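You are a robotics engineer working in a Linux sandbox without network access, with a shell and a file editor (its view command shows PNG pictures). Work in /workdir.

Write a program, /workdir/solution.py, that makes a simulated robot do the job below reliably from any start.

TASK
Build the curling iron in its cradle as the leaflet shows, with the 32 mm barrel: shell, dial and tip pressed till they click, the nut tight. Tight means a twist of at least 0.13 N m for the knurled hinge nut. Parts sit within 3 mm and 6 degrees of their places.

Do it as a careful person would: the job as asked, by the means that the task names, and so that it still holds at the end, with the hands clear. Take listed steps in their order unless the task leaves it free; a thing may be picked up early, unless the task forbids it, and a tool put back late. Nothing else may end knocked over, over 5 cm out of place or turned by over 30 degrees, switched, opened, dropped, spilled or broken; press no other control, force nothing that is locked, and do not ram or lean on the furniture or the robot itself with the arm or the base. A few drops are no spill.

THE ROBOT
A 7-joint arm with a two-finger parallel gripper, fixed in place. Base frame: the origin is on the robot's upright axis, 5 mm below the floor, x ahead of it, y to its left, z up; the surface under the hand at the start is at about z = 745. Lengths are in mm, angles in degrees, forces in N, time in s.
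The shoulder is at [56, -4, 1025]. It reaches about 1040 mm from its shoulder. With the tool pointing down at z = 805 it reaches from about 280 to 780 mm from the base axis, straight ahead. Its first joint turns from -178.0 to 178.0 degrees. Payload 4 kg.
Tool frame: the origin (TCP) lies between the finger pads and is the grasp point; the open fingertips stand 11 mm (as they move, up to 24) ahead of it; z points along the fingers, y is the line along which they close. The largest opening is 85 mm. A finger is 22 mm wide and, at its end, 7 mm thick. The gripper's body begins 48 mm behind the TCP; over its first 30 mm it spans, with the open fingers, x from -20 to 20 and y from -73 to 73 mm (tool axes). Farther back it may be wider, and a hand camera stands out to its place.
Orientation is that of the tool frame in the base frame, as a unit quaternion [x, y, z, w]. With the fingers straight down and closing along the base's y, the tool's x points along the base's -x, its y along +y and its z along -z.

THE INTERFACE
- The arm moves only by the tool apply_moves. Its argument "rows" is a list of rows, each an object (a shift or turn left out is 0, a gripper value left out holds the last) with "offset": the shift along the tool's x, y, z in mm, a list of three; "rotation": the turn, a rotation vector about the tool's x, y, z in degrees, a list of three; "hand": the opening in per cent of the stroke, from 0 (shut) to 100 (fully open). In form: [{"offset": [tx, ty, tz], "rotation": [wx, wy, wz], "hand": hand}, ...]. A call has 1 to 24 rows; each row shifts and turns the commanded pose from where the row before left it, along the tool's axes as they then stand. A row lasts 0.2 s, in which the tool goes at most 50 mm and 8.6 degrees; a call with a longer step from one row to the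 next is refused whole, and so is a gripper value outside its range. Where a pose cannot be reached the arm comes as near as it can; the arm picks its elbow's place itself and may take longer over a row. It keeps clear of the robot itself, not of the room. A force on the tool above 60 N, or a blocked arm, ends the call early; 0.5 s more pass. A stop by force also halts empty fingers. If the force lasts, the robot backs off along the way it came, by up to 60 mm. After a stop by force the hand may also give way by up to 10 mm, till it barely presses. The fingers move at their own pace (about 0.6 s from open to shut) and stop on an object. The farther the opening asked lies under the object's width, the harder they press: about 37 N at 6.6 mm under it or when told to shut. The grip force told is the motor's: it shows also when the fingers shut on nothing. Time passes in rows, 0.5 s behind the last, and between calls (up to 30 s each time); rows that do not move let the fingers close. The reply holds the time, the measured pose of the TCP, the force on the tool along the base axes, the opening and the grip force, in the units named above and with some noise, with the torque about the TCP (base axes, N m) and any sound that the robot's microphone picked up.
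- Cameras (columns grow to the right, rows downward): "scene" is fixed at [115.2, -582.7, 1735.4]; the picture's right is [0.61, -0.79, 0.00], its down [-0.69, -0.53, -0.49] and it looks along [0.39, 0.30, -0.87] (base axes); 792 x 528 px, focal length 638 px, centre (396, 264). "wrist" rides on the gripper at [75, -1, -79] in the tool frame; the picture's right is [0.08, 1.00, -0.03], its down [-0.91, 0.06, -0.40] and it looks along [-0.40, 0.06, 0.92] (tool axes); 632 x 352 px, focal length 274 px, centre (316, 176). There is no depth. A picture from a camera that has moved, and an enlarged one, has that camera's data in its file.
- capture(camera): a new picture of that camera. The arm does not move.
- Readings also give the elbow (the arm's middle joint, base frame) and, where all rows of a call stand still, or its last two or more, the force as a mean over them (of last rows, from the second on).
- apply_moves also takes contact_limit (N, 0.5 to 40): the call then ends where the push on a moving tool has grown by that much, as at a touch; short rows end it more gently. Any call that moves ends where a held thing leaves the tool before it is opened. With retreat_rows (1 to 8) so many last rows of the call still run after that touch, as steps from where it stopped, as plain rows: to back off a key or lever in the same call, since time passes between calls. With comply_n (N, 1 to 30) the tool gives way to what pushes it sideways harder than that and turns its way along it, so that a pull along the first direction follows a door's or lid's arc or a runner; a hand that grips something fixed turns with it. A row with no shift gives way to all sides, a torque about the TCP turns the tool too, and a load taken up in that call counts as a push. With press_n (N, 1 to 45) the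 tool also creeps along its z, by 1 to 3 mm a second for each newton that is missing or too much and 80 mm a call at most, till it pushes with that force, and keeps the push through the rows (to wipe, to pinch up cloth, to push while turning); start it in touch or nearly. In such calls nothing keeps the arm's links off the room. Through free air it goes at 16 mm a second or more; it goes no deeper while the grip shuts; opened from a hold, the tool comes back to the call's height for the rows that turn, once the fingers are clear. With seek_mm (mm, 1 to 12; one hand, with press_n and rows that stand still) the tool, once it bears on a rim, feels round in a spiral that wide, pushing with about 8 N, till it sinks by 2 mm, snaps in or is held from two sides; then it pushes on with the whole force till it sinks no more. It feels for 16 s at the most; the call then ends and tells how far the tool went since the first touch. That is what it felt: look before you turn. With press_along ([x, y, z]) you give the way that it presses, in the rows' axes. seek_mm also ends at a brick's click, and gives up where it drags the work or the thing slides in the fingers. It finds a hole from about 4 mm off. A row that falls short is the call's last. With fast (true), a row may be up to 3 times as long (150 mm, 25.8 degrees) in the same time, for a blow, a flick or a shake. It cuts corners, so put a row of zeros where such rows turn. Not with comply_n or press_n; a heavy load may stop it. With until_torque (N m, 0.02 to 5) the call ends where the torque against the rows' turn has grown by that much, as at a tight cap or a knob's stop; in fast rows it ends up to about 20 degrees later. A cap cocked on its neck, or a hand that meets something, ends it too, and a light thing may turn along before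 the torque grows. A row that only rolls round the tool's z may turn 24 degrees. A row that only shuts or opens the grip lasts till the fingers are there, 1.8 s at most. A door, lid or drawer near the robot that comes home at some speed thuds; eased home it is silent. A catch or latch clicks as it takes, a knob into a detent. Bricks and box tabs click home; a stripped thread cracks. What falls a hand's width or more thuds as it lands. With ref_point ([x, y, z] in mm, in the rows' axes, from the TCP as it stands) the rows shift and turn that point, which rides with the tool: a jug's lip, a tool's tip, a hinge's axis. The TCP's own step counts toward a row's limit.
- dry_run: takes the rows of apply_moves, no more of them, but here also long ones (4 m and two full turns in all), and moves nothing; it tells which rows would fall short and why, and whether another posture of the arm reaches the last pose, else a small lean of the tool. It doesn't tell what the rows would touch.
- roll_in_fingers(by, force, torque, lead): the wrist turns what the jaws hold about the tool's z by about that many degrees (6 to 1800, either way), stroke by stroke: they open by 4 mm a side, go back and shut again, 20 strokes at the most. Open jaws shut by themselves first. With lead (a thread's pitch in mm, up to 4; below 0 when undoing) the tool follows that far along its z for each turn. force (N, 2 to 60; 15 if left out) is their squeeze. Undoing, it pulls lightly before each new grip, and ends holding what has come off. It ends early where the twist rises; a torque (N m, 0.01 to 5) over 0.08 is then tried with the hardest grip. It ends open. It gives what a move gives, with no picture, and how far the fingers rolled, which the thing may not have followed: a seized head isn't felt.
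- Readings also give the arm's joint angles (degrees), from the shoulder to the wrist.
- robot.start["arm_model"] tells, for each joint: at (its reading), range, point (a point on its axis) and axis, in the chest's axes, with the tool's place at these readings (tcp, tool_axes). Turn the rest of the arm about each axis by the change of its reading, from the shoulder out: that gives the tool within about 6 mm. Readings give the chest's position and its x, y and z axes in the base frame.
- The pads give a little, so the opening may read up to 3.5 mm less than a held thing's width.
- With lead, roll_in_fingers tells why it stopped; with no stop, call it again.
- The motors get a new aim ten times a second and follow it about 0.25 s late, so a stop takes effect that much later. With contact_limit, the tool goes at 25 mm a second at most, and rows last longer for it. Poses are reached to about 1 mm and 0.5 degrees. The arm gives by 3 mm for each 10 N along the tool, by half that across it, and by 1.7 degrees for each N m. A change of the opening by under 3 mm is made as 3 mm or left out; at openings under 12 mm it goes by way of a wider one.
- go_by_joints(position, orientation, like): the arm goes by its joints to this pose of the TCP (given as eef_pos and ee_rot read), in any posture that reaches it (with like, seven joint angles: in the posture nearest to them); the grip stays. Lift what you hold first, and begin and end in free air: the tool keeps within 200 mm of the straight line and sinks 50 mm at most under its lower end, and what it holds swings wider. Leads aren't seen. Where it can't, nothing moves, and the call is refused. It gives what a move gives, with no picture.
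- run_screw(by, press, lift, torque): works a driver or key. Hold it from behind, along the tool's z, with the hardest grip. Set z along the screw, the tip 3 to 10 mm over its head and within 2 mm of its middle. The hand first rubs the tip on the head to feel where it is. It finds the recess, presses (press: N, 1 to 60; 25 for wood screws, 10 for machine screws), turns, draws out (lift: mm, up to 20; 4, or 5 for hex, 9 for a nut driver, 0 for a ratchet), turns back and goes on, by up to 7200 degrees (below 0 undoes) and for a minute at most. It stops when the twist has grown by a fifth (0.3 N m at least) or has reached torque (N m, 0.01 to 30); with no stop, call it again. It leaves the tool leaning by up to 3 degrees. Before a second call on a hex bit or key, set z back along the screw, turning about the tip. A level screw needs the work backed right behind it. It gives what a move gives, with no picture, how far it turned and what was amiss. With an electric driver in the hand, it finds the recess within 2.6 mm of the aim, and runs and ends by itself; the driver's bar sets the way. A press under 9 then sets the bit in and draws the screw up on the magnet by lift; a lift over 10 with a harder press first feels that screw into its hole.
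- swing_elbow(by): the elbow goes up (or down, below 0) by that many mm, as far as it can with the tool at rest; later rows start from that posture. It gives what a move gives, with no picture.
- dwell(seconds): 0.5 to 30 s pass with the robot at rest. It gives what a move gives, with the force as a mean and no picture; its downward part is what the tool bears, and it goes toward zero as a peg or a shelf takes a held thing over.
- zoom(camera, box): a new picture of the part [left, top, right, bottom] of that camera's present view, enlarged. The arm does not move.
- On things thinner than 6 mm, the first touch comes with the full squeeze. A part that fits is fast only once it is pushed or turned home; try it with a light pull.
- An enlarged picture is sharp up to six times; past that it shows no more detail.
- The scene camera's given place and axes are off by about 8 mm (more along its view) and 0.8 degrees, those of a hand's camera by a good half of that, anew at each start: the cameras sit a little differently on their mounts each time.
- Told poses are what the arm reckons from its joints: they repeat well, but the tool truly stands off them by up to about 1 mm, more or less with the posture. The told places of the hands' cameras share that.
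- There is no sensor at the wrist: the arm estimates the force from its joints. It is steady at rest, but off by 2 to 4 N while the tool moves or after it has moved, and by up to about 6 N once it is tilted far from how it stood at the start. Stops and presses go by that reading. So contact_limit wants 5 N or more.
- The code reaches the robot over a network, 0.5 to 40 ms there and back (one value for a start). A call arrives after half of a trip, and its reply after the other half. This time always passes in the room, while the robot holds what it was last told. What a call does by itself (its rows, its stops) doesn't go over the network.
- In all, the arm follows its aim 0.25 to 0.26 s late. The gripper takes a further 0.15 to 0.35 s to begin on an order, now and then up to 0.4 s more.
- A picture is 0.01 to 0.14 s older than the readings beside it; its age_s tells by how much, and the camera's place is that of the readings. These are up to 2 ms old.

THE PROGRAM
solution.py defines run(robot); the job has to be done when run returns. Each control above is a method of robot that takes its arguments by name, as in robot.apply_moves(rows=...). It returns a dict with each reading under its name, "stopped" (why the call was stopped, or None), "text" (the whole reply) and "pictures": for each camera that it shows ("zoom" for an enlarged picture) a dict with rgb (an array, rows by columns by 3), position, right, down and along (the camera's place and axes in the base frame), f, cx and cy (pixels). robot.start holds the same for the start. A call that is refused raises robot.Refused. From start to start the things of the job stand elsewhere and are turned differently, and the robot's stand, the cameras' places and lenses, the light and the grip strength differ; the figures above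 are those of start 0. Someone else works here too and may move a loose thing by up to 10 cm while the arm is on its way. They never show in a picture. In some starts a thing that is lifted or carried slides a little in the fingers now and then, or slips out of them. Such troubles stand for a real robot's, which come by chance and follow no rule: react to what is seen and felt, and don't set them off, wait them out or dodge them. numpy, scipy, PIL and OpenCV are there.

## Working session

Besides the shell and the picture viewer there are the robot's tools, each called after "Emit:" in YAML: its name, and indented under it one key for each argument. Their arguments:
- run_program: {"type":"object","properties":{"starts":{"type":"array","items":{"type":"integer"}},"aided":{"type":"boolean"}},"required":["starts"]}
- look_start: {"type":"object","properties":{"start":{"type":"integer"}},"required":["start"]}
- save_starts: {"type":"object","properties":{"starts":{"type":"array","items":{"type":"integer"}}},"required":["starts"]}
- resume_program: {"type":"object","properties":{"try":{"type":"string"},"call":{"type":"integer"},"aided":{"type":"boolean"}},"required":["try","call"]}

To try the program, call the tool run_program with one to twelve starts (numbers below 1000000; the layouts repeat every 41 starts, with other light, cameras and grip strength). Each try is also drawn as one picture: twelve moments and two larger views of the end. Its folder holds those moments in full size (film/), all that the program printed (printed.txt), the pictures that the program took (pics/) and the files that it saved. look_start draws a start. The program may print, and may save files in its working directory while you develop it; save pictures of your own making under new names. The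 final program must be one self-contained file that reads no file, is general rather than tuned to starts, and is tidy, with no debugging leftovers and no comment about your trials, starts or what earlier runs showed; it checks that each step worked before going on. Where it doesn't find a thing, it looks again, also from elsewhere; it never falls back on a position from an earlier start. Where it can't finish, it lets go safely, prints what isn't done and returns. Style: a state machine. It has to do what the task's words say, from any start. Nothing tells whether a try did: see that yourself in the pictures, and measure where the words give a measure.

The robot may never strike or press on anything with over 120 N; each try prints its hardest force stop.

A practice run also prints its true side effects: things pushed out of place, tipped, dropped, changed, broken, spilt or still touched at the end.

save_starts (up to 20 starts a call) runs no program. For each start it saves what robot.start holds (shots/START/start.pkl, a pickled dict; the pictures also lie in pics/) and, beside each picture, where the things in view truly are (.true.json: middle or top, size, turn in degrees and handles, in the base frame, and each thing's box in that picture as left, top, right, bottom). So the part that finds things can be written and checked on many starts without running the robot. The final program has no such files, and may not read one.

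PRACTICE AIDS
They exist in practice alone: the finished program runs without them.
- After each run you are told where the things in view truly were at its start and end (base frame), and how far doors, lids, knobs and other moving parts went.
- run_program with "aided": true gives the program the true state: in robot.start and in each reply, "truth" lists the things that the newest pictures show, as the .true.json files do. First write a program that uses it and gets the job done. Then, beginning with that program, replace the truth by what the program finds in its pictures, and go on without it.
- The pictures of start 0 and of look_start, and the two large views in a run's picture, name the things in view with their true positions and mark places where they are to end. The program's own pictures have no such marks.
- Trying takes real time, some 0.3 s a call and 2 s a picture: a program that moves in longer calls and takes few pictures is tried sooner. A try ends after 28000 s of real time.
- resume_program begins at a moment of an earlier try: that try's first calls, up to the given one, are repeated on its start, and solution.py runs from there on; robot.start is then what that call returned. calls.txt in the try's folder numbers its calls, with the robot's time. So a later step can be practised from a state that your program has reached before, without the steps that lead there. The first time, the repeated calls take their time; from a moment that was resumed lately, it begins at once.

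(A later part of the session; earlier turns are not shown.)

```bash
cd /workdir && cat src/plan.py src/find.py src/dev.py
```

```text
# ---------------------------------------------------------------- planning

# A grasp, in the part's frame: the tool's pose, the fingers' gap on the part and before it, whether the part
# can be put in with it, and the direction that is to point up when it is put back on the table.
Grasp = namedtuple('Grasp', 'tool width opening final lands', defaults=(False, Z))


def backed(T, distance):
    """A tool pose drawn back along the fingers."""
    return T @ flat(z=-distance)


def tool_at(grip, yaw, pitch, roll, opening):
    """The tool's pose with the pads at the grip's point and no corner of a fingertip below it."""
    T = down((*grip.point[:2], 0), yaw, pitch, roll) @ flat(z=10 - fingertips(grip.width))
    corners = list(product((-11, 11), (-opening / 2 - 7, opening / 2 + 7), [fingertips(grip.width)]))
    return raised(T, grip.point[2] - apply(T, corners)[:, 2].min())


@lru_cache(None)
def grasps_of(part):
    """All ways to take a part, with their cost, the best first."""
    options = []
    for rank, grip in enumerate([*part.grips, *part.handles]):
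        leans = product((0, 10, 20, 30, 40, 50, -10, -20), (0, -6, 6))
        for (turn, yaw), (pitch, roll), spare in product(enumerate(grip.yaws), leans, (14, 8)):
            askew = 0 if grip.yaws is ANY else abs((yaw + 45) % 90 - 45)
            opening = min(85, round(grip.width + spare + 1.1 * askew))
            final = rank < len(part.grips) and not pitch and not roll
            cost = (4 * rank + .2 * turn + (14 - spare) + 60 * (not final)
                    + max(pitch, -2 * pitch) + 3 * abs(roll) + askew)
            options.append((cost, Grasp(tool_at(grip, yaw, pitch, roll, opening), grip.width, opening, final)))
    return sorted(options, key=lambda option: option[0])


@lru_cache(None)
def turning_grasps(part, up):
    """Ways to take a part that lies with this direction up, so that it can be put down nearer to upright.

    The hand leans to one side as it takes the part and to the other as it lets go, with its fingertips just
    clear of the table both times. The last resort is not to turn the part, only to bring it to a better place.
    """
    up, hull, options = np.array(up) / norm(up), part.shape.hull, []
    axes = [np.cross(up, Z) / norm(up[:2])] if up[2] > -.9 else [X, -X]
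    if abs(up @ part.axis) > .9:
        axes = [rot(yaw * up) @ across(up)[0] for yaw in range(0, 360, 30)]
    swings, spares = enumerate((*part.swings, (0, 0))), (8,) if part.waist else (14, 6)
    for (rank, (lean, turn)), axis, side, spare in product(swings, axes, (1, -1), spares):
        back, lands = rot(lean * axis) @ up, rot(turn * axis) @ up
        closing = side * (np.cross(axis, back) if part.waist else axis)
        R = np.c_[np.cross(back, closing), closing, -back]
        middle, width = part.waist or ((hull.min(0) + hull.max(0)) / 2, np.ptp(hull @ closing))
        opening = round(width + spare)
        corners = np.array(list(product((-11, 11), (-opening / 2 - 7, opening / 2 + 7), [0]))) @ R.T + middle
        ways = np.array([up, lands])
        room = (corners @ ways.T).min(0) - (hull @ ways.T).min(0) - (2, .5)
        if part.waist or not turn:
            shift = back * min(room / (ways @ back))
        else:
            shift = np.linalg.pinv(ways) @ room
        grasp = Grasp(backed(pose(middle - shift, R), fingertips(width)), width, opening, lands=lands)
        options.append((2 * rank + 100 * (not turn), grasp))
    return sorted(options, key=lambda option: option[0])


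def between(a, A, b, B):
    """How far two shapes at their poses are apart, at least."""
    return min(a.distance(apply(inv(A) @ B, b.cloud)).min(), b.distance(apply(inv(B) @ A, a.cloud)).min())


class Bench:
    """Where the things stand, and where there is room between them."""

    def __init__(self, kinematics):
        self.kinematics = kinematics
        self.table = 740.
        self.at = {COLUMN: pose(kinematics.column + self.table * Z)}
        self.covered = []

    def note(self, thing, T):
        """Record a thing that was found on the table, which tells also that the table reaches there."""
        self.at[thing] = T
        self.covered += list(apply(T, thing.shape.hull)[:, :2])

    def others(self, *skip):
        return [(thing.shape, T) for thing, T in self.at.items() if thing not in skip]

    def room(self, shape, T, *skip):
        """How far a shape at this pose is from the nearest thing, at least."""
        room = 60.
        mine = apply(T, shape.hull)
        for thing, K in self.at.items():
            local, hull = apply(inv(K), mine), thing.shape.hull
            apart = np.maximum(local.min(0) - hull.max(0), hull.min(0) - local.max(0)).max()
            if thing not in skip and apart - thing.margin < room:
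                room = min(room, between(shape, T, thing.shape, K) - thing.margin)
        return room

    def off_lane(self, thing, T):
        """How far a thing at this pose is from the lane, beyond the cradle's end, in which the tip is put on."""
        seat = self.at[CRADLE] @ pose(np.sum([LOWER.seat, BARREL.seat, TIP.seat], 0))
        grasp = grasps_of(TIP)[0][1]
        load = (TIP.shape, np.eye(4)), (hand_shape(grasp.opening - 6), grasp.tool)
        return min(between(thing.shape, T, shape, seat @ flat(x) @ K) for shape, K in load for x in (0, -TIP.entry))

    def reaches(self, *poses):
        """Whether the arm gets to all these poses with its forearm clear of the leaflet."""
        for T in poses:
            joints = self.kinematics.joints(T)
            if joints is None:
                return False
            points = self.kinematics.forward(joints)[1]
            forearm = np.linspace(points[3], points[5], 8)
            if LEAFLET in self.at and LEAFLET.shape.distance(apply(inv(self.at[LEAFLET]), forearm)).min() < 75:
                return False
        return True

    def grasp(self, part, T, limit=np.inf, drawback=lambda grasp: 0):
        """The best way to take a part at this pose, or None. The drawback adds to the cost of each."""
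        best, elsewhere = None, self.at.get(part)
        self.at[part] = T
        for cost, grasp in grasps_of(part) if tilt(T) < 20 else turning_grasps(part, tuple(T[2, :3].round(2))):
            if cost >= limit:
                break
            G, hand = T @ grasp.tool, hand_shape(grasp.opening)
            radius, _, _, spin, _, _ = self.kinematics.polar(G)
            if not 235 < radius < 735 or abs(spin) > 165 or apply(G, hand.hull)[:, 2].min() < self.table + 1:
                continue
            room = min(self.room(hand, backed(G, d)) for d in (0, 15, 35, 60, 90))
            cost += 8 * max(0, 6 - room) + 200 * max(0, 1.5 - room) + drawback(grasp)
            if (room > -.5 and cost < limit and self.room(hand, raised(G, 80), part) > 3
                    and self.reaches(G, backed(G, 90), raised(G, 90))):
                best, limit = grasp, cost
        self.at.pop(part) if elsewhere is None else self.at.update({part: elsewhere})
        return best

    def free_place(self, part, held, tool, grasp):
        """A pose on the table, near by, where the held part can be put down and then taken in a better way."""
        now, column = tool @ held, self.kinematics.column
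        outline = cv2.convexHull(np.float32(self.covered))
        upright = grasp.lands[2] > .5
        put = part.resting(now[:3, :3], grasp.lands)
        rest = part.resting(put[:3, :3], Z) if upright else put
        options = []
        for radius, azimuth, turn in product(range(330, 680, 30), range(-110, 70, 4), range(-150, 151, 30)):
            yaw = azimuth - heading(now[:3, 3] - column) + turn
            place = flat(*(column + radius * rot(azimuth * Z)[:, 0])[:2], self.table, yaw)
            options.append((norm((place @ put - now)[:2, 3]) + abs(turn), place))
        options.sort(key=lambda option: option[0])
        for room, (_, place) in product((30, 12), options):
            T, G = place @ put, place @ put @ inv(held)
            if (self.room(part.shape, T) > room and self.room(hand_shape(grasp.opening), G) > room / 2
                    and all(cv2.pointPolygonTest(outline, p[:2], True) > room - 12 for p in apply(T, part.shape.hull))
                    and self.reaches(G, raised(G, 90), backed(G, 60))
                    and self.grasp(part, place @ rest, limit=15 if upright else 60)):
                return T
        raise Trouble('no free place on the table')

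    def route(self, A, B, load):
        """A way from A to B, up, across and down, as low as is safe. The load lists (shape, pose in the tool frame)."""
        k = self.kinematics
        points = np.vstack([apply(T, shape.hull) for shape, T in load])

        def over(T, height):
            return raised(T, max(0, self.table + height - apply(T, points)[:, 2].min()))

        def drawn_in(T, radius, swing):
            _, azimuth, *rest = k.polar(T)
            return k.from_polar([radius, azimuth + swing, *rest])

        def room(S):
            return min(self.room(shape, S @ T) for shape, T in load)

        for swing, height, radius in product((0, -15, 15), (40, 60, 85, 130, 300), (None, 500, 420, 340)):
            stops = [over(A, height), over(B, height)]
            ends = [(max(room(S), 4) - 3, S[:3, 3]) for S in stops]
            if radius:
                stops[1:1] = [drawn_in(T, radius, swing) for T in stops]
            across = [T for P, Q in zip(stops, stops[1:]) for T in k.arc(P, Q)]
            if self.reaches(*stops) and all(room(S) > min(14, *(least + .05 * norm(S[:3, 3] - end) for least, end in ends))
                                            for S in [stops[0], *across]):
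                return k.arc(A, stops[0]) + across + k.arc(stops[-1], B)
        raise Trouble('no free way')


# ---------------------------------------------------------------- finding things on the table

BLACK, RED, BRASS, GREEN, BLUE, GREY = range(6)


def colours(rgb, span):
    """How much each pixel looks like each of the six colours; black is what is dark and narrower than the span."""
    r, g, b = np.log(rgb + 12).transpose(2, 0, 1)
    light = np.maximum(np.maximum(r, g), b)
    tint = light - np.minimum(np.minimum(r, g), b)
    dark = cv2.morphologyEx(light, cv2.MORPH_CLOSE, np.ones((span, span))) - light
    signs = [np.minimum(dark - .4, .6 - tint), r - g - .2, np.minimum(g - b - .1, .2 + r - g),
             np.minimum(g - r - .15, g - b), np.minimum(b - r - .3, b - g - .1), np.minimum(.45 - tint, .8 - dark)]
    return np.clip(np.stack(signs) * 4, 0, 1)


class Chart:
    """What a set of shots shows over a part of the table: colours and level edges, height by height."""

    CELL = 2        # mm
    RIM = 50        # cells of blank margin round a layer
    SPAN = 440      # how far from its camera a shot is used

    def __init__(self, shots, table, corner, size):
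        self.shots, self.table, self.corner = shots, table, np.array(corner, float)
        self.cells = tuple(int(s / self.CELL) for s in size)
        self.views, self.layers = [self._from_above(shot) for shot in shots], {}

    def _from_above(self, shot):
        """The colours, edges and weight that a shot gives to the table round its camera, as whole numbers."""
        eye = shot.cam[:3, 3]
        x, y = np.meshgrid(*[np.arange(-self.SPAN, self.SPAN, self.CELL)] * 2)
        ground = np.dstack([x + eye[0], y + eye[1], 0 * x + self.table])
        rgb = shot.sample(shot.project(ground), .5)
        slope = [cv2.Sobel(np.log(rgb + 12), -1, i, 1 - i) for i in (1, 0)]
        edge = np.sum((slope[0] + 1j * slope[1]) ** 2, 2)
        edge /= cv2.dilate(abs(edge), np.ones((3, 3))) + .06
        sparse = ground[2::4, 2::4]
        steep = (eye[2] - self.table) / norm(sparse - eye)
        weight = shot.shows(sparse.reshape(-1, 3)).reshape(steep.shape) * steep ** 3
        weight = cv2.resize(cv2.erode(np.float32(1000 * weight), np.ones((3, 3))), x.shape)
        return eye, [np.int16(channel * weight) for channel in (*colours(rgb, 29), edge.real, edge.imag, 1)]

    def layer(self, height, step):
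        """Six colours and eight directions of edges at one height, in per cent and in cells of the step."""
        if (height, step) not in self.layers:
            total = np.zeros((9, *self.cells[::-1]), np.int16)
            for eye, channels in self.views:
                scale = 1 - height / (eye[2] - self.table)
                warp = np.c_[scale * np.eye(2), (eye[:2] - scale * self.SPAN - self.corner) / self.CELL]
                for plane, channel in zip(total, channels):
                    plane += cv2.warpAffine(channel, warp, self.cells)
            k, weight = step // self.CELL, np.float32(total[-1] + 200) / 100
            *tints, real, imag = [cv2.GaussianBlur(c / weight, (0, 0), .55 * k)[::k, ::k] for c in total[:-1]]
            edges = (k ** .6 * (real * np.cos(a) + imag * np.sin(a)) for a in np.arange(8) * np.pi / 4)
            self.layers[height, step] = [np.pad(np.int8(np.clip(c, -127, 127).round()), self.RIM) for c in chain(tints, edges)]
        return self.layers[height, step]

    def candidates(self, thing, taken=(), count=7):
        """The likeliest poses of a thing that stands upright on the table, where no (shape, pose) is taken."""
        eye = 1e5 * Z
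        P, D = thing.shape.edges(eye)
        level = np.flatnonzero((abs(D[:, 2]) < .5) & ~thing.shape.hides(P, eye) & (P[:, 2] < 100))
        level = level[::max(1, len(level) // 70)]
        radius = norm(P[:, :2]).max()
        step = 2 if radius < 60 else 4 if radius < 200 else 6
        rim = self.RIM
        tints, spots = zip(*thing.colours)
        points = np.vstack([P[level], spots])
        layers = [self.layer(int(round(z / 3 / step) * 3 * step), step) for z in points[:, 2]]
        ny, nx = np.array(layers[0][0].shape) - 2 * rim
        best, best_yaw = np.zeros((2, ny, nx), np.float32)
        for yaw in np.arange(0, 360, 360 if thing.round else np.degrees(1.4 * step / radius)):
            bins = 6 + np.round((heading(D[level].T) + 90 + yaw) / 22.5).astype(int) % 8
            cells = np.round(apply(flat(yaw=yaw), points)[:, :2] / step).astype(int) + rim
            sums = np.zeros((2, ny, nx), np.int16)
            for layer, channel, (x, y) in zip(layers, [*bins, *tints], cells):
                sums[int(channel < 6)] += layer[channel][y:y + ny, x:x + nx]
            score = sums[0] / np.float32(100 * len(level)) * (sums[1] / np.float32(100 * len(tints)) + .15)
            best_yaw[score > best] = yaw
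            best = np.maximum(best, score)
        found = []
        while len(found) < count and best.max() > .03:
            y, x = np.unravel_index(best.argmax(), best.shape)
            T = flat(*self.corner + step * np.array([x, y]), self.table, best_yaw[y, x])
            if not covered(thing, T, taken):
                fit = match(self.shots, thing, [T @ flat(yaw=yaw) for yaw in thing.flips])
                found.append((best[y, x] * fit.share ** 2, fit.pose))
            cv2.circle(best, (int(x), int(y)), 7, -1, -1)
        return [T for _, T in sorted(found, key=lambda pair: -pair[0])]


def covered(thing, T, taken):
    """Whether much of a thing at this pose would lie in or under one of the taken (shape, pose)."""
    cloud = apply(T, thing.shape.cloud)
    cloud = (cloud + np.r_[cloud.mean(0)[:2], cloud[:, 2].min()] * (.1, .1, 2)) / (1.1, 1.1, 3)
    for shape, K in taken:
        local = apply(inv(K), cloud)
        if np.mean(shape.hides(local, 1e4 * K[2, :3]) | (shape.distance(local) < 0)) > .3:
            return True
    return False


def match(shots, thing, poses):
    """The best fit of a thing that rests within a few mm of one of these poses; the first is the likeliest."""
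    shots = [s for s in shots if s.shows(apply(poses[0], thing.shape.cloud)).mean() > .15]
    shots = sorted(shots, key=lambda s: norm((s.cam - poses[0])[:3, 3]) / s.f)[:3]
    fits = []
    for T in poses:
        level = flat(*T[:3, 3], heading(T[:, 0]))
        turn = 0 if thing.spins(T) else 280 / max(16, norm(thing.shape.hull[:, :2]).max())
        T = search(shots, thing.shape, T, (7, 6, 0, 0, 0, turn), level)
        fit = refine(shots, thing.shape, T, (3, 3, .2, 0, 0, turn), level)
        fits.append(fit._replace(share=fit.share * min(1, fit.count / 80)))
    return max(fits, key=lambda fit: .3 * np.log(fit.count * fit.share + 1)
               - (1 - fit.share) * (1 + .15 * (fit is not fits[0]) + .35 * (tilt(fit.pose) > 20)))


def by_pointer(shot, T):
    """The dial's pose, turned so that the dark line on its top points along its -x."""
    angles = np.arange(0, 360, .5)
    rays = np.c_[np.cos(np.radians(angles)), np.sin(np.radians(angles)), 0 * angles]
    points = rays[:, None] * np.linspace(4, 8.5, 12)[:, None] + 14 * Z
    light = shot.sample(shot.project(apply(T, points)), 1).mean((1, 2))
    dip = np.roll(light, 30) + np.roll(light, -30) - 2 * light
    dip = sum(np.roll(dip, k) for k in range(-8, 9))
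    line, rough = pointer_shape(), T @ flat(yaw=angles[dip.argmax()] + 180)
    fine = refine([shot], line, rough, (1, 1, 0, 0, 0, 10), widths=(.6, .3, .2)).pose
    return T @ flat(yaw=heading((inv(T) @ fine)[:, 0]))



# ---- development hooks
import pickle, time, sys, os, traceback
np.set_printoptions(precision=2, suppress=True, linewidth=200)
LOG, LINES, NOW = [], [], {'state': ''}
def say(*a): LINES.append(' '.join(str(x) for x in a))
_print = print
def print(*a):
    say('!!', *a); _print(NOW['job'].arm.n, NOW['job'].todo[0].name if NOW['job'].todo else '', *a)
def xyy(T): return np.r_[T[:3, 3], Rotation.from_matrix(T[:3, :3]).as_euler('ZYX', degrees=True)]
_call, _shot = Arm.call, Arm.shot
def call(self, name, **a):
    self.n = getattr(self, 'n', 0) + 1
    r = _call(self, name, **a)
    if r.get('truth'): self.truth = r['truth']
    if name not in ('capture', 'zoom'):
        base = 'clock eef_pos ee_rot ft_force moment finger_gap gripper_force joint elbow chest mean joints stopped truth'.split()
        extra = [l for l in r['text'].split('\n') if l.strip() and l.split(':')[0].split()[0] not in base]
        job = NOW['job']; fine = NOW.get('state') in FINE
        if name != 'swing_elbow' and (extra or r['stopped'] or (fine and 'contact_limit' in a) or a.get('rows', [{}])[0].get('hand') == 0 and NOW.get('state') == 'take'):
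            e = ''
            if fine: e = 'err %s rot %s' % (job.bench.at[CRADLE][:3, :3].T @ (self.pose - job.goal)[:3, 3], change(job.goal, self.pose, job.bench.at[CRADLE])[3:].round(1))
            say('     ', self.n, name[:5], a.get('contact_limit', ''), e, 'F', r.get('mean force', r['ft_force']), 'gap', r['finger_gap'], (r['stopped'] or '').split(': the force on the tool changed')[0], ' | '.join(extra))
    return r
FINE = ('insert', 'press', 'screw', 'release', 'check', 'lay', 'twist')
def shot(self, box=None):
    s = _shot(self, box)
    self.k = getattr(self, 'k', 0) + 1
    s.meta = dict(k=self.k, n=self.n, kind='wrist' if box is None else 'zoom', T=self.pose, gap=self.gap, fix=self.camera_fix)
    return s
Arm.call, Arm.shot = call, shot
ALL = [CRADLE, LEAFLET, COLUMN, *PLAINEST_FIRST]
BYSHAPE = {id(t.shape): t for t in ALL}
BYSHAPE.update({id(t.peg): Thing('peg ' + t.name, t.peg) for t in STEPS if t.peg})
def record(tag, shots, thing, T, fit):
    LOG.append(dict(tag=tag, shots=[s.meta for s in shots], name=thing.name, T=fit.pose, T0=T, share=fit.share, part=NOW['job'].todo[0].name if NOW['job'].todo else '', state=NOW['state'],
                    hiders=[(BYSHAPE[id(s)].name, K) for s, K in shots[0].hiders[1:] if id(s) in BYSHAPE] if shots else [], truth=getattr(NOW['job'].arm, 'truth', None)))
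    job = NOW['job']; F = T
    if tag == 'sight_held': F = pose(T[:3, 3], job.arm.pose[:3, :3])
    say('   #%d' % (len(LOG) - 1), tag, thing.name, len(shots), '%.2f' % fit.share, change(T, fit.pose, F))
_refine, _match, _calibrate = refine, match, calibrate
def refine(shots, shape, T, *a, **k):
    fit = _refine(shots, shape, T, *a, **k); tag = sys._getframe(1).f_code.co_name
    if tag == '<genexpr>': tag = sys._getframe(2).f_code.co_name
    if tag == 'sight_built': T = NOW['job'].seat(BYSHAPE[id(shape)])
    if tag == 'sight_held': T = NOW['job'].arm.pose @ NOW['job'].held
    if tag == 'sight_host': T = NOW['job'].bench.at[NOW['job'].part.host]
    if hasattr(Job, tag) and id(shape) in BYSHAPE: record(tag, shots, BYSHAPE[id(shape)], T, fit)
    return fit
def match(shots, thing, T, *a, **k):
    fit = _match(shots, thing, T, *a, **k); tag = sys._getframe(1).f_code.co_name
    if hasattr(Job, tag): record(tag, shots, thing, T[0], fit)
    return fit
def calibrate(*a):
    r = _calibrate(*a); say('   calib', xyy(r[0])[:4], change(np.eye(4), r[1]), '%.2f' % r[2]); return r
def traced(name):
    inner = getattr(Job, name)
    def state(self):
        NOW['state'] = name; t = time.process_time()
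        more = ''
        if name == 'take': more = 'polar %s final %s opening %s width %s' % (self.arm.kinematics.polar(self.goal).round(), self.grasp.final, self.grasp.opening, self.grasp.width)
        say(getattr(self.arm, 'n', 0), 't%.0f cpu%.0f' % (self.arm.reply['clock'], t), name.upper(), self.todo[0].name if self.todo else '', more)
        SNAPS.append(snapshot(self, name))
        return inner(self)
    state.__name__ = name
    setattr(Job, name, state)
SNAPS = []
def snapshot(job, state):
    d = {k: v for k, v in vars(job).items() if k not in ('arm', 'bench', 'todo', 'overview', 'failed', 'grasp', 'find_cradle')}
    return pickle.loads(pickle.dumps(dict(n=getattr(job.arm, 'n', 0), state=state, job=d, todo=[p.name for p in job.todo], grasp=job.grasp and tuple(job.grasp), at={t.name: T for t, T in job.bench.at.items()}, table=job.bench.table,
        covered=cv2.convexHull(np.float32(job.bench.covered))[:, 0] if job.bench.covered else [], fix=job.arm.camera_fix, aim=job.arm.aim, mount=job.arm.mount, start=NOW['start'])))
_names = list(vars(Job))
for _n in _names[_names.index('find_cradle'):]:
    if not _n.startswith('_') and _n not in ('sits_well', 'let_go'): traced(_n)
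def run(robot):
    S = globals().get('RESUME')
    if S:
        now = robot.start; robot.start = dict(S['start']); robot.start['pictures'] = {'wrist': dict(S['start']['pictures']['wrist'], rgb=np.zeros((352, 632, 3), np.uint8))}
    NOW['start'] = dict(robot.start, truth=None, pictures={'wrist': dict(robot.start['pictures']['wrist'], rgb=None)})
    job = NOW['job'] = Job(robot)
    if S:
        by = {t.name: t for t in ALL}; a = job.arm; a._read(now); a.aim, a.camera_fix, a.n = S['aim'], S['fix'], S['n']
        vars(job).update(S['job']); job.todo = [by[n] for n in S['todo']]; job.grasp = S['grasp'] and Grasp(*S['grasp'])
        job.bench.at = {by[n]: T for n, T in S['at'].items()}; job.bench.table = S['table']; job.bench.covered = list(S['covered'])
        job.find_cradle = getattr(job, S['state'])
    global PATIENCE; PATIENCE = 3
    try: job.run()
    except Exception: print(traceback.format_exc()[-900:])
    finally:
        _print('cpu %.0f' % time.process_time())
        pickle.dump(LOG, open('log.pkl', 'wb')); pickle.dump(SNAPS, open('snaps.pkl', 'wb')); open('log.txt', 'w').write('\n'.join(LINES) + '\n')
```

Emit:
resume_program:
  try: "045_start25"
  call: 713
  aided: true

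```text
start 25: the program ran to its end; ended at 1319 s after 122 calls; force stops 0; side effects: none; picture: runs/048_start25/film.png
truly, at the start (base frame, mm): lower handle shell middle [364.0, -721.0, 758.0], turned -23.0 degrees; medium barrel middle [658.0, -112.0, 750.0], turned 57.0 degrees; control board middle [145.0, -421.0, 752.0], turned 65.0 degrees; cord swivel middle [522.0, -2.0, 742.0], turned -84.0 degrees; power button middle [103.0, -574.0, 743.0], turned 30.0 degrees; iron clamp middle [344.0, -216.0, 747.0], turned -102.0 degrees; upper handle shell middle [233.0, -610.0, 742.0], turned -122.0 degrees; heat dial middle [93.0, -725.0, 741.0], turned -52.0 degrees; knurled hinge nut middle [620.0, 55.0, 741.0], turned 73.0 degrees; cool tip middle [649.0, 100.0, 749.0], turned -176.0 degrees; leaflet middle [626.0, -493.0, 866.0], turned -136.0 degrees
truly, at the end (base frame, mm): lower handle shell middle [435.0, -414.0, 775.0], turned -133.0 degrees; medium barrel middle [533.0, -308.0, 768.0], turned -146.0 degrees; cord swivel middle [369.0, -487.0, 767.0], turned -133.0 degrees; power button middle [407.0, -447.0, 780.0], turned 77.0 degrees; iron clamp middle [467.0, -354.0, 777.0], turned -133.0 degrees; upper handle shell middle [426.0, -424.0, 776.0], turned -133.0 degrees; cool tip middle [600.0, -234.0, 768.0], turned -17.0 degrees; leaflet middle [626.0, -493.0, 866.0], turned -136.0 degrees
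set (5, [756.0, 778.0]); under (5, [756.0, 778.0]); up 38 5 (3, [759.0, 779.0]); [-0.6, 2.2, 2.9]down (0, [759.0, 776.0]); later (0, [759.0, 776.0]); 
set (5, [756.0, 778.0]); under (5, [756.0, 778.0]); up 39.5 5 (1, [759.0, 777.0]); [1.1, 3.4, 2.8]down (0, [759.0, 776.0]); later (0, [759.0, 776.0]); 
set (6, [756.0, 778.0]); under (5, [756.0, 778.0]); up 36.5 5 (0, [760.0, 778.0]); [-1.6, -0.1, 3.1]down (3, [757.0, 778.0]); later (0, [759.0, 776.0]); 
set (5, [756.0, 778.0]); under (5, [756.0, 778.0]); up 38 7 (4, [759.0, 780.0]); [0.2, 1.4, 2.9]down (0, [759.0, 776.0]); later (0, [759.0, 776.0]); 
835  The curling iron is built.
cpu 2
```

```bash
cd /workdir && cat src/models.py && ls shots | tr '\n' ' ' && cat tmp/q26.py && cat tmp/ed.py
```

```text
# ---------------------------------------------------------------- the things of the job
# Each stands on its z = 0, with x toward the cord end of the finished iron.

def guide(shape, lo, hi, inner, outer, top, axis=0):
    """A wall on the cradle's plate with a lead-in on its inner side."""
    lead = inner + 1.45 * np.sign(outer - inner)
    shape.prism([(inner, 8), (outer, 8), (outer, top), (lead, top), (inner, top - 3.8)], lo, hi, axis)


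def cradle_shape():
    s = Shape(3).box(-170, 199.4, -65.6, 39.4, 0, 8).box(-28.4, 170.2, -18.5, 18.5, 8, 16.8)
    for k in (-1, 1):
        guide(s, 3.6, 25.6, k * 18.35, k * 24.5, 30)
        guide(s, 145.8, 167.6, k * 18.35, k * 24.5, 30)
        guide(s, 114.85, 134.7, k * 9.9 - 44, k * 13.4 - 44, 40.2)
        s.box(-7, -1, k * 12.1, k * 19.9, 16.8, 27.5)
    guide(s, -18.5, 18.5, 170, 176.2, 24.6, axis=1)
    s.box(114.85, 134.7, -53.9, -34.1, 8, 30).box(-125.7, -105.9, -7.75, 7.75, 8, 17)
    return s.box(-192, -170, -24.5, -1.7, 0, 3.6).box(199.4, 221.4, -24.5, -1.7, 0, 3.6)


def stud(shape):
    return shape.lathe((-102.35, 0, 0), Z, [(5.2, 3), (48.2, 3), (49.2, 2)])


def dial_shaft(shape):
    return shape.lathe((-29.6, 0, 0), Z, [(16.2, 3), (34.6, 3), (35.6, 2)])


def lower_shell_shape():
    s = Shape().box(-81.15, 81.15, -12.4, 12.4, 0, 8.35)
    for k in (-1, 1):
        s.prism([(k * 12.4, 0), (k * 15.4, 0), (k * 18, 3.3), (k * 18, 17), (k * 12.4, 17)], -85.2, 85.2, 0)
        s.box(k * 85.2, k * 81.15, -7.9, 7.9, 0, 9.3)
        for j in (-1, 1):
            s.box(j * 85.2, j * 81.15, k * 7.9, k * 12.4, 0, 17)
    s.box(-58.7, -56.4, -12.4, 12.4, 8.35, 14.8).box(55.3, 57.6, -12.4, 12.4, 8.35, 14.8)
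    s.box(-112.6, -85.2, -10.7, 10.7, 0, 5.2)
    return stud(s)


def barrel_shape(radius=16):
    z = radius + .5
    s = Shape().box(-14, 12.9, -10.9, 10.9, z - 11.7, z + 16.8).ring((0, 0, z + 16.8), Z, 3.6)
    angles, corner = np.arange(6) * np.pi / 3, (radius + .3) / np.sin(np.pi / 3)
    s.prism(np.c_[corner * np.cos(angles), z + corner * np.sin(angles)], -23, -14, 0)
    s.lathe((0, 0, z), X, [(-143.3, radius - 1), (-142.3, radius), (-23, radius)])
    s.lathe((0, 0, z), X, [(-154.4, 7.9), (-143.3, 7.9)])
    return s.box(12.9, 21.9, -5.6, 5.6, z - 6, z + 6).box(21.9, 42.2, -11.7, 11.7, z - 8.2, z + 8.2)


def board_shape():
    s = Shape().box(-54.7, 54.7, -11.8, 11.8, 0, 1.6).box(-10, 13.2, -8.7, 8.7, 1.6, 18.8)
    dial_shaft(s).box(-38.4, -20.8, -7.85, 7.85, 1.6, 16.2)
    s.box(24.7, 36.3, -5.8, 5.8, 1.6, 11.3).lathe((30.5, 0, 0), Z, [(11.3, 1.85), (19.9, 1.85)])
    for k, y in product((-1, 1), (-7, 0, 7)):
        s.mark(k * 45, k * 50.8, y - 1, y + 1, 2.2)
    return s


def swivel_shape():
    s = Shape(1.2).box(-10.3, 10.3, -11.55, 11.55, 0, 17.6)
    return s.lathe((0, 0, 9.2), X, [(10.3, 6.9), (24.4, 6.9), (26.4, 8.5), (41, 8.5)])


def button_shape():
    return Shape(1).lathe((0, 0, 0), Z, [(0, 9), (2.8, 9), (2.8, 5.9), (18, 5.9), (19, 4.9)]).ring((0, 0, 0), Z, 2.1)


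def upper_shell_shape():
    side = [(18, 0), (18, 9.6), (15.8, 14.8), (10.6, 17)]
    s = Shape().prism(side + [(-y, z) for y, z in side[::-1]], -85.1, 85.1, 0, edges=False)
    for k in (-1, 1):
        s.lathe((0, k * 10.6, 9.6), X, [(-85.1, 7.4), (85.1, 7.4)], rims=False)
        s.line((k * 85.1, -10.6, 17), (k * 85.1, 10.6, 17)).line((-85.1, k * 18, 0), (85.1, k * 18, 0))
        for j in (-1, 1):
            s.line(*[(k * 85.1, j * y, z) for y, z in side])
    return s.ring((-30, 0, 17), Z, 4).ring((30, 0, 17), Z, 7).mark(61, 67.2, -9.15, 9.15, 17.4)


def dial_shape():
    return Shape(1).lathe((0, 0, 0), Z, [(0, 10.4), (14, 10.4)]).ring((0, 0, 0), Z, 3.2).ring((0, 0, 0), Z, 3.4)


def pointer_shape():
    return Shape(.3).box(-9.1, -1.7, -.85, .85, 14, 14.5)


def clamp_shape():
    s = Shape().lathe((0, 0, 0), Z, [(20.8, 10), (25, 10)]).ring((0, 0, 25), Z, 3.45)
    s.lathe((0, -44, 8.5), X, [(78.2, 3.9), (85.5, 8.5), (177.4, 8.5), (183.6, 5.8)])
    wire = [(7, -16.5, 22.9), (13.6, -30.2, 22.7), (47, -44, 8.5), (78.2, -44, 8.5)]
    for a, b in zip(wire, wire[1:]):
        s.rod(a, b, 2.7)
    s.prism([(-8, -1.4), (-39, 5.4), (-39, 11.6), (-8, 8)], 20.8, 25)
    s.box(9, 20.5, -3.6, 3.6, 20.8, 25, at=flat(yaw=-66.6))
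    arc = np.radians(np.linspace(-10.5, 63.6, 5))
    outer, inner = (np.c_[r * np.cos(arc), 3.5 + r * np.sin(arc)] for r in (18.8, 17.3))
    for i in range(4):
        s.prism([outer[i], outer[i + 1], inner[i + 1], inner[i]], -137.3, -23.8, 0, edges=False)
    for x in (-137.3, -23.8):
        s.line(*[(x, *p) for p in outer])
    for p in (outer[0], outer[-1], inner[0], inner[-1]):
        s.line((-137.3, *p), (-23.8, *p))
    return s


def nut_shape():
    s = Shape(1).lathe((0, 0, 0), Z, [(4.6, 11), (14, 10.65)]).ring((0, 0, 14), Z, 3.1)
    return s.lathe((0, 0, 0), Z, [(0, 7), (4.6, 7)]).ring((0, 0, 0), Z, 3.1)


def tip_shape():
    s = Shape(1).lathe((0, 0, 15.75), X, [(-12.9, 11.6), (-7.4, 15.75), (12.9, 15.75)], rims=False)
    for x, radius in ((-12.9, 11.6), (12.9, 15.75), (12.9, 8.35)):
        s.ring((x, 0, 15.75), X, radius)
    return s


def leaflet_shape():
    s = Shape(8).prism([(-96.5, 0), (97, 0), (55, 265)], -210, 210, 0, edges=False)
    return s.line((-210, 55, 265), (-210, -96.5, 1), (210, -96.5, 1), (210, 55, 265), (-210, 55, 265))


def fingertips(gap):
    """How far the fingertips stand ahead of the TCP at this opening."""
    return np.interp(gap, (13, 25, 42, 59, 85), (24.3, 23.6, 21.5, 18.3, 11.3))


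@lru_cache(None)
def hand_shape(gap):
    """The fingers with their linkage and the gripper's body, in the tool frame."""
    s, tip, g = Shape(), fingertips(gap), gap / 2
    for k in (-1, 1):
        s.box(-11.5, 11.5, k * (g - .6), k * (g + 6.7), tip - 37.5, tip + .3, edges=False)
        s.box(-7.5, 7.5, k * (g + 6), k * (g + 13), tip - 46, tip - 8, edges=False)
        knuckle = [(g, tip - 43), (g + 13, tip - 43), (24, -85), (4, -85)]
        link = [(g + 13, tip - 45), (g + 28, tip - 45), (58 + .35 * g, tip - 78), (58 + .35 * g, -95), (30, -95)]
        for outline, half in ((knuckle, 19.5), (link, 13.5)):
            s.prism([(k * y, z) for y, z in outline], -half, half, 0, edges=False)
    s.box(40, 104, -22, 22, -125, -90, edges=False).box(40, 95, -48, 48, -185, -135, edges=False)
    return s.box(-20, 20, -38, 38, -80, -48, edges=False).box(-40, 40, -45, 45, -350, -78, edges=False)

0 1 10 11 12 13 14 15 16 17 18 19 2 3 4 5 6 7 8 9 exec(open('/workdir/tmp/d.py').read())
# final true poses relative to the lower shell
N=['medium barrel','control board','cord swivel','power button','upper handle shell','heat dial','iron clamp','knurled hinge nut','cool tip'];R={n:[] for n in N};runs=[]
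for d in sorted(glob.glob('runs/'+sys.argv[1])):
    if 'is built' not in open(d+'/printed.txt').read(): continue
    run=os.path.basename(d).replace('_start','_');tr={}
    for e in load_log(run):
        for t in e['truth'] or []: tr[t['name']]=t
    lo=tr['lower handle shell'];F=inv(flat(*lo['centre'],lo['yaw']));runs.append(run)
    for n in N: t=tr[n];R[n].append([*apply(F,t['centre']),wrap(t['yaw']-lo['yaw']),t['tilt']])
for n in N:
    A=np.array(R[n]);m=np.median(A,0);dev=A-m;k=norm(dev[:,:3]).argmax()
    print(n[-6:],m[:3].round(1),'max dev',abs(dev[:,:3]).max(0).round(1),runs[k],'yaw',(A[:,3].min(),A[:,3].max()) if n.split()[-1] in('board','swivel','shell','dial','clamp') else '','tilt',''.join('%d'%abs(x-90*(m[4]>45)) for x in A[:,4]))
def sub(f,*pairs):
    p='/workdir/src/%s.py'%f if '/' not in f else f
    s=open(p).read()
    for a,b in zip(pairs[::2],pairs[1::2]):
        if isinstance(a,tuple):
            i=s.index(a[0]);j=s.index(a[1],i+1) if a[1] else len(s);s=s[:i]+b+s[j:]
        else:
            assert s.count(a)==1,(s.count(a),a);s=s.replace(a,b)
    open(p,'w').write(s)
```

```bash
cd /workdir && cat src/vision.py
```

```text
# ---------------------------------------------------------------- shapes

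class Shape:
    """A rigid thing as convex solids with their edges, for matching against pictures."""

    def __init__(self, spacing=2.0):
        self.spacing = spacing
        self.solids, self.cones, self.corners = [], [], []
        self.points, self.tangents, self.sides = [], [], []
        self.ready = False

    def _edge(self, a, b, n1, n2):
        length = norm(b - a)
        if length > 1.4:
            n = max(1, int(length / self.spacing + .37))
            self.points += list(a + np.outer((np.arange(n) + .5) / n, b - a))
            self.tangents += [(b - a) / length] * n
            self.sides += [(n1, n2)] * n

    def prism(self, outline, lo, hi, axis=2, at=np.eye(4), edges=True):
        """A convex outline, drawn out from lo to hi along one axis."""
        ends = [apply(at, np.insert(np.array(outline, float), axis, h, 1)) for h in (lo, hi)]
        up, middle = at[:3, axis], ends[0].mean(0)
        normals = np.cross(np.roll(ends[0], -1, 0) - ends[0], up)
        normals /= norm(normals)[:, None]
        normals *= np.sign((ends[0][0] - middle) @ normals[0])
        planes = [np.r_[n, n @ p] for n, p in zip(normals, ends[0])]
        self.solids.append(np.array(planes + [np.r_[-up, -up @ ends[0][0]], np.r_[up, up @ ends[1][0]]]))
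        self.corners += [*ends[0], *ends[1]]
        for i in range(len(normals) if edges else 0):
            self._edge(ends[0][i], ends[1][i], normals[i], normals[i - 1])
            for end, n in zip(ends, (-up, up)):
                self._edge(end[i - 1], end[i], normals[i - 1], n)
        return self

    def box(self, x0, x1, y0, y1, z0, z1, **more):
        x0, x1, y0, y1 = *sorted((x0, x1)), *sorted((y0, y1))
        return self.prism([(x0, y0), (x1, y0), (x1, y1), (x0, y1)], z0, z1, **more)

    def ring(self, centre, axis, radius):
        """A circle that shows on a surface, such as the rim of a hole."""
        u, v = across(np.array(axis, float))
        n = max(12, int(2 * np.pi * radius / self.spacing + .37))
        for a in np.arange(n) * 2 * np.pi / n:
            self.points.append(np.array(centre) + radius * (np.cos(a) * u + np.sin(a) * v))
            self.tangents.append(np.cos(a) * v - np.sin(a) * u)
            self.sides.append((np.zeros(3), np.zeros(3)))
        return self

    def line(self, *points):
        """A chain of edges that show on a surface."""
            self._edge(np.array(a, float), np.array(b, float), np.zeros(3), np.zeros(3))
        return self

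    def mark(self, x0, x1, y0, y1, z):
        return self.line((x0, y0, z), (x1, y0, z), (x1, y1, z), (x0, y1, z), (x0, y0, z))

    def lathe(self, origin, axis, profile, rims=True):
        """A turned solid; the profile lists (distance along the axis, radius)."""
        origin, axis = np.array(origin, float), np.array(axis, float) / norm(axis)
        u, v = across(axis)
        a = np.arange(12) * np.pi / 6
        radial = np.outer(np.cos(a), u) + np.outer(np.sin(a), v)
        for (h0, r0), (h1, r1) in zip(profile, profile[1:]):
            if h1 > h0:
                normals = radial * (h1 - h0) + axis * (r0 - r1)
                normals /= norm(normals)[:, None]
                foot = origin + h0 * axis
                offsets = np.sum(normals * (foot + .965 * r0 * radial), 1)
                caps = [np.r_[-axis, -axis @ foot], np.r_[axis, axis @ foot + h1 - h0]]
                self.solids.append(np.vstack([np.c_[normals, offsets], caps]))
                self.cones.append((origin, axis, h0, r0, h1, r1))
        for h, r in profile:
            self.corners += list(origin + h * axis + r * radial)
            if rims:
                self.ring(origin + h * axis, axis, r)
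        return self

    def rod(self, a, b, radius):
        d = np.subtract(b, a)
        return self.lathe(a, d, [(0, radius), (norm(d), radius)], rims=False)

    def _finish(self):
        """Pack the solids, and drop edges that lie in a flat joint of two of them."""
        self.planes = np.tile([0., 0, 0, 1e6], (len(self.solids), max(map(len, self.solids)), 1))
        for slot, planes in zip(self.planes, self.solids):
            slot[:len(planes)] = planes
        self.corners, self.ready = np.array(self.corners), True
        self.points, self.tangents = np.reshape(self.points, (-1, 3)), np.reshape(self.tangents, (-1, 3))
        n1, n2 = np.reshape(self.sides, (-1, 2, 3)).transpose(1, 0, 2)
        lean = np.sum(n1 * n2, 1)[:, None]
        back1, back2 = n2 - lean * n1, n1 - lean * n2
        beyond = [self.distance(self.points + .2 * d) < 0 for d in (back1 - .5 * n1, back2 - .5 * n2, n1 + n2)]
        self.keep = ~((beyond[0] ^ beyond[1]) & ~beyond[2]) & (lean[:, 0] < .9)

    @property
    def hull(self):
        """The corners of all solids."""
        if not self.ready:
            self._finish()
        return self.corners

    @cached_property
    def cloud(self):
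        """Points on all corners and along the edges."""
        return np.vstack([self.hull, self.edges(1e4 * (Z + .01))[0][::3]])

    def distance(self, P):
        """How far these points lie outside the shape, at least; below 0 they lie inside."""
        if not self.ready:
            self._finish()
        beyond = P @ self.planes[..., :3].reshape(-1, 3).T - self.planes[..., 3].ravel()
        return beyond.reshape(len(P), *self.planes.shape[:2]).max(2).min(1)

    def hides(self, P, eye):
        """Which of these points the shape hides from the eye (all in the shape's frame)."""
        if not self.ready:
            self._finish()
        N = self.planes[..., :3].reshape(-1, 3).astype(np.float32)
        room = (self.planes[..., 3].ravel() - .12 - N @ eye).astype(np.float32)
        rate = (P - eye).astype(np.float32) @ N.T
        rate[rate == 0] = 1e-9
        t = (room / rate).reshape(len(P), *self.planes.shape[:2])
        leaving = (rate > 0).reshape(t.shape)
        return (np.where(leaving, 0, t).max(2) < np.where(leaving, t, 1).min(2)).any(1)

    def edges(self, eye):
        """Points and directions of all sharp edges and of the outlines seen from the eye."""
        if not self.ready:
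            self._finish()
        P, D = [self.points[self.keep]], [self.tangents[self.keep]]
        for origin, axis, h0, r0, h1, r1 in self.cones:
            h = (eye - origin) @ axis
            u = eye - origin - h * axis
            c = (r0 + (r1 - r0) * (h - h0) / (h1 - h0)) / max(norm(u), 1e-6)
            if abs(c) < .95:
                u /= norm(u)
                n = max(1, int((h1 - h0) / self.spacing + .37))
                for side in (-1, 1):
                    w = c * u + side * np.sqrt(1 - c * c) * np.cross(axis, u)
                    a, b = origin + h0 * axis + r0 * w, origin + h1 * axis + r1 * w
                    P.append(a + np.outer((np.arange(n) + .5) / n, b - a))
                    D.append(np.tile((b - a) / norm(b - a), (n, 1)))
        return np.vstack(P), np.vstack(D)


def across(axis):
    u = np.cross(axis, (1, 0, 0) if abs(axis[0]) < .8 else (0, 1, 0))
    u /= norm(u)
    return u, np.cross(axis, u)


# ---------------------------------------------------------------- pictures and matching

def camera_of(picture):
    axes = np.array([picture['right'], picture['down'], picture['along']]).T
    return pose(picture['position'], Rotation.from_matrix(axes).as_matrix())


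class Shot:
    """A picture with its camera; `hiders` lists (shape, pose) of what may stand in the way."""

    def __init__(self, picture, fix=np.eye(4), hiders=()):
        self.rgb = np.asarray(picture['rgb'])
        self.told = camera_of(picture)
        self.cam = self.told @ fix
        self.f, self.centre = picture['f'], np.array([picture['cx'], picture['cy']]) - .5
        self.size = np.array(self.rgb.shape[1::-1])
        self.hiders = list(hiders)

    def project(self, P):
        Q = apply(inv(self.cam), P)
        return self.centre + self.f * Q[..., :2] / np.maximum(Q[..., 2:], 1)

    def shows(self, P, margin=3):
        uv = self.project(P)
        seen = (uv > margin).all(1) & (uv < self.size - 1 - margin).all(1)
        for shape, T in self.hiders:
            seen[seen] = ~shape.hides(apply(inv(T), P[seen]), apply(inv(T), self.cam[:3, 3]))
        return seen

    def sample(self, uv, blur):
        """The colours at these pixels, in the picture blurred by so many pixels."""
        where = np.float32(uv).reshape(-1, *uv.shape[-2:])
        picture = cv2.GaussianBlur(np.float32(self.rgb), (0, 0), blur)
        return cv2.remap(picture, where, None, cv2.INTER_LINEAR, borderMode=cv2.BORDER_REPLICATE).reshape(*uv.shape[:-1], 3)


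class Edges:
    """The visible edge points of a shape in one shot, and the contrast found across each of them.

    Offsets are in mm at the point's distance. `grad` is the offset's change for a shift of the point.
    """

    def __init__(self, shot, shape, T, reach, most=600):
        eye = apply(inv(T), shot.cam[:3, 3])
        P, D = shape.edges(eye)
        index = np.flatnonzero(shot.shows(apply(T, P)))
        index = index[::max(1, len(index) // (2 * most))]
        index = index[~shape.hides(P[index], eye)]
        ray = P[index] - eye
        index = index[norm(np.cross(ray, D[index])) > .2 * norm(ray)]
        self.index, self.n = index, len(index)
        self.P, D = apply(T, P[index]), D[index] @ T[:3, :3].T
        self.uv = shot.project(self.P)
        along = shot.project(self.P + .1 * D) - self.uv
        along /= norm(along)[:, None]
        self.normal = along[:, ::-1] * (1, -1)
        Q = apply(inv(shot.cam), self.P)
        self.grad = np.c_[self.normal, -np.sum(self.normal * Q[:, :2], 1) / Q[:, 2]] @ shot.cam[:3, :3].T
        self.scale = shot.f / Q[:, 2]
        self.pixel = 1 / np.median(self.scale) if self.n else 1.
        self.step = max(self.pixel / 2, reach / 24)
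        self.half = int(np.ceil(reach / self.step)) + 2
        self.rise = self.contrast = np.zeros((self.n, 2 * self.half + 1), np.float32)
        if self.n:
            s = np.arange(-self.half - 1, self.half + 2) * self.step
            uv = self.uv[:, None] + (self.normal * self.scale[:, None])[:, None] * s[:, None]
            blur = max(.5, .7 * self.step / self.pixel)
            side_by_side = [uv + k * max(1, blur) * along[:, None] for k in (-2.4, -1.2, 0, 1.2, 2.4)]
            line = shot.sample(np.array(side_by_side), blur).mean(0)
            self.rise = norm(line[:, 2:] - line[:, :-2]) / np.sqrt(line[:, 1:-1].mean(2) + 15)
            self.contrast = self.rise / max(2.5 * np.percentile(self.rise, 30), .12)

    def jacobian(self, frame):
        """Offsets per mm and per degree of the shape's motion along and about the frame's axes."""
        turn = np.cross(self.P - frame[:3, 3], self.grad) * np.pi / 180
        return np.c_[self.grad @ frame[:3, :3], turn @ frame[:3, :3]]

    def peaks(self):
        """The contrast where it stands out from its surroundings, scaled to 0..1."""
        around = cv2.blur(self.contrast, (9, 1), borderType=cv2.BORDER_REPLICATE)
        return np.maximum(self.contrast - around, 0) / (self.contrast + 1.5)

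    def nearest(self, expected, width):
        """The best edge near the expected offset of each point: its offset, its weight, and if it plainly lies there."""
        c = self.contrast
        left, mid, right = c[:, :-2], c[:, 1:-1], c[:, 2:]
        top = (mid >= left) & (mid > right) & (mid > 1)
        fraction = .5 * (left - right) / np.where(top, left - 2 * mid + right, -1e9)
        offset = (np.arange(1 - self.half, self.half) + fraction) * self.step
        worth = top * mid / (mid + 3) * np.exp(-.5 * ((offset - np.reshape(expected, (-1, 1))) / width) ** 2)
        best = np.arange(self.n), worth.argmax(1)
        met = (worth[best] > .2) & (abs(offset[best] - expected) < .28 + 1.2 * self.pixel) & (self.rise[:, 1:-1][best] > .33)
        return offset[best], worth[best], met


def search(shots, shape, T, ranges, frame=None):
    """The pose, within the six ranges about the frame's axes, at which most edges are met."""
    frame = T if frame is None else frame
    ranges = np.array(ranges, float)
    lever = np.r_[1, 1, 1, [norm(np.ptp(shape.hull, axis=0)) / 2 * np.pi / 180] * 3]
    reach = min(norm((ranges * lever)[:3]) + (ranges * lever)[3:].max(), 30)
    sets = [e for e in (Edges(s, shape, T, reach, 400 // len(shots)) for s in shots) if e.n]
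    if not sets:
        return T
    step = 1.3 * np.mean([e.step for e in sets])
    while np.prod(2 * np.ceil(ranges * lever / step) + 1) > 30000:
        step *= 1.1
    axes = [np.linspace(-r, r, 2 * int(np.ceil(r * k / step)) + 1) for r, k in zip(ranges, lever)]
    grid = np.stack(np.meshgrid(*axes), -1).reshape(-1, 6).astype(np.float32)
    total = np.zeros(len(grid))
    for e in sets:
        worth = cv2.GaussianBlur(e.peaks(), (7, 1), .5 * step / e.step)
        worth[:, [0, -1]] = 0
        for row, J in zip(worth, (e.jacobian(frame) / e.step).astype(np.float32)):
            total += row.take((grid @ J + e.half + .5).astype(np.int32), mode='clip')
    return moved(T, frame, grid[total.argmax()].astype(float))


Fit = namedtuple('Fit', 'pose share count information')


def refine(shots, shape, T, free, frame=None, prior=None, widths=(1.2, .6, .3)):
    """Pull the pose onto the nearest edges. `free` tells how far it may stray from the prior on each axis.

    Gives the pose, the share of the edge points that were met, their count, and how firmly they hold it.
    """
    frame = T if frame is None else frame
    prior = T if prior is None else prior
    H = hold = np.diag(1 / np.maximum(free, 1e-4) ** 2)
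    for width in widths:
        sets = [e for e in (Edges(s, shape, T, 3 * width + 1) for s in shots) if e.n]
        if sum(e.n for e in sets) < 8:
            return Fit(T, 0., 0, hold)
        off, d = change(prior, T, frame), np.zeros(6)
        for _ in range(5):
            H, g, met = hold.copy(), -hold @ off, []
            for e in sets:
                J = e.jacobian(frame)
                offset, worth, there = e.nearest(J @ d, max(width, 1.3 * e.pixel))
                weight = worth / (.3 + e.pixel) ** 2
                H += (J.T * weight) @ J
                g += (J.T * weight) @ offset
                met.append(there)
            d = np.linalg.solve(H, g)
        T, met = moved(T, frame, d), np.concatenate(met)
    return Fit(T, met.mean(), len(met), H)


def calibrate(shots, shape, T, fix):
    """How the camera truly sits on the hand, from shots of one level thing taken from all sides.

    Gives the thing's pose, the camera's correction and the share of edge points that were met.
    """
    def misfit(v):
        true = moved(T, T, np.r_[v[6:9], 0, 0, v[9]])
        rows = [weight @ change(fit.pose, moved(true, shot.cam, -v[:6]), T)
                for shot, fit, weight in zip(shots, fits, weights)]
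        return np.r_[np.ravel(rows), (change(np.eye(4), fix) + v[:6]) / (6, 6, 6, .6, .6, .6)]

    for reach in (12, 3, 0):
        fits = []
        for shot in shots:
            shot.cam = shot.told @ fix
            start = search([shot], shape, T, reach * np.array([1, 1, .7, 0, 0, .1])) if reach else T
            fits.append(refine([shot], shape, start, (9, 9, 9, 1, 1, 1), T))
        spreads = [np.linalg.inv(fit.information) + np.diag([.3, .3, .3, .03, .03, .03]) ** 2 for fit in fits]
        weights = [np.linalg.cholesky(np.linalg.inv(spread)).T for spread in spreads]
        v = least_squares(misfit, np.zeros(10), loss='soft_l1', f_scale=2).x
        T, fix = moved(T, T, np.r_[v[6:9], 0, 0, v[9]]), fix @ pose(v[:3], rot(v[3:6]))
    return T, fix, np.median([fit.share for fit in fits])
```

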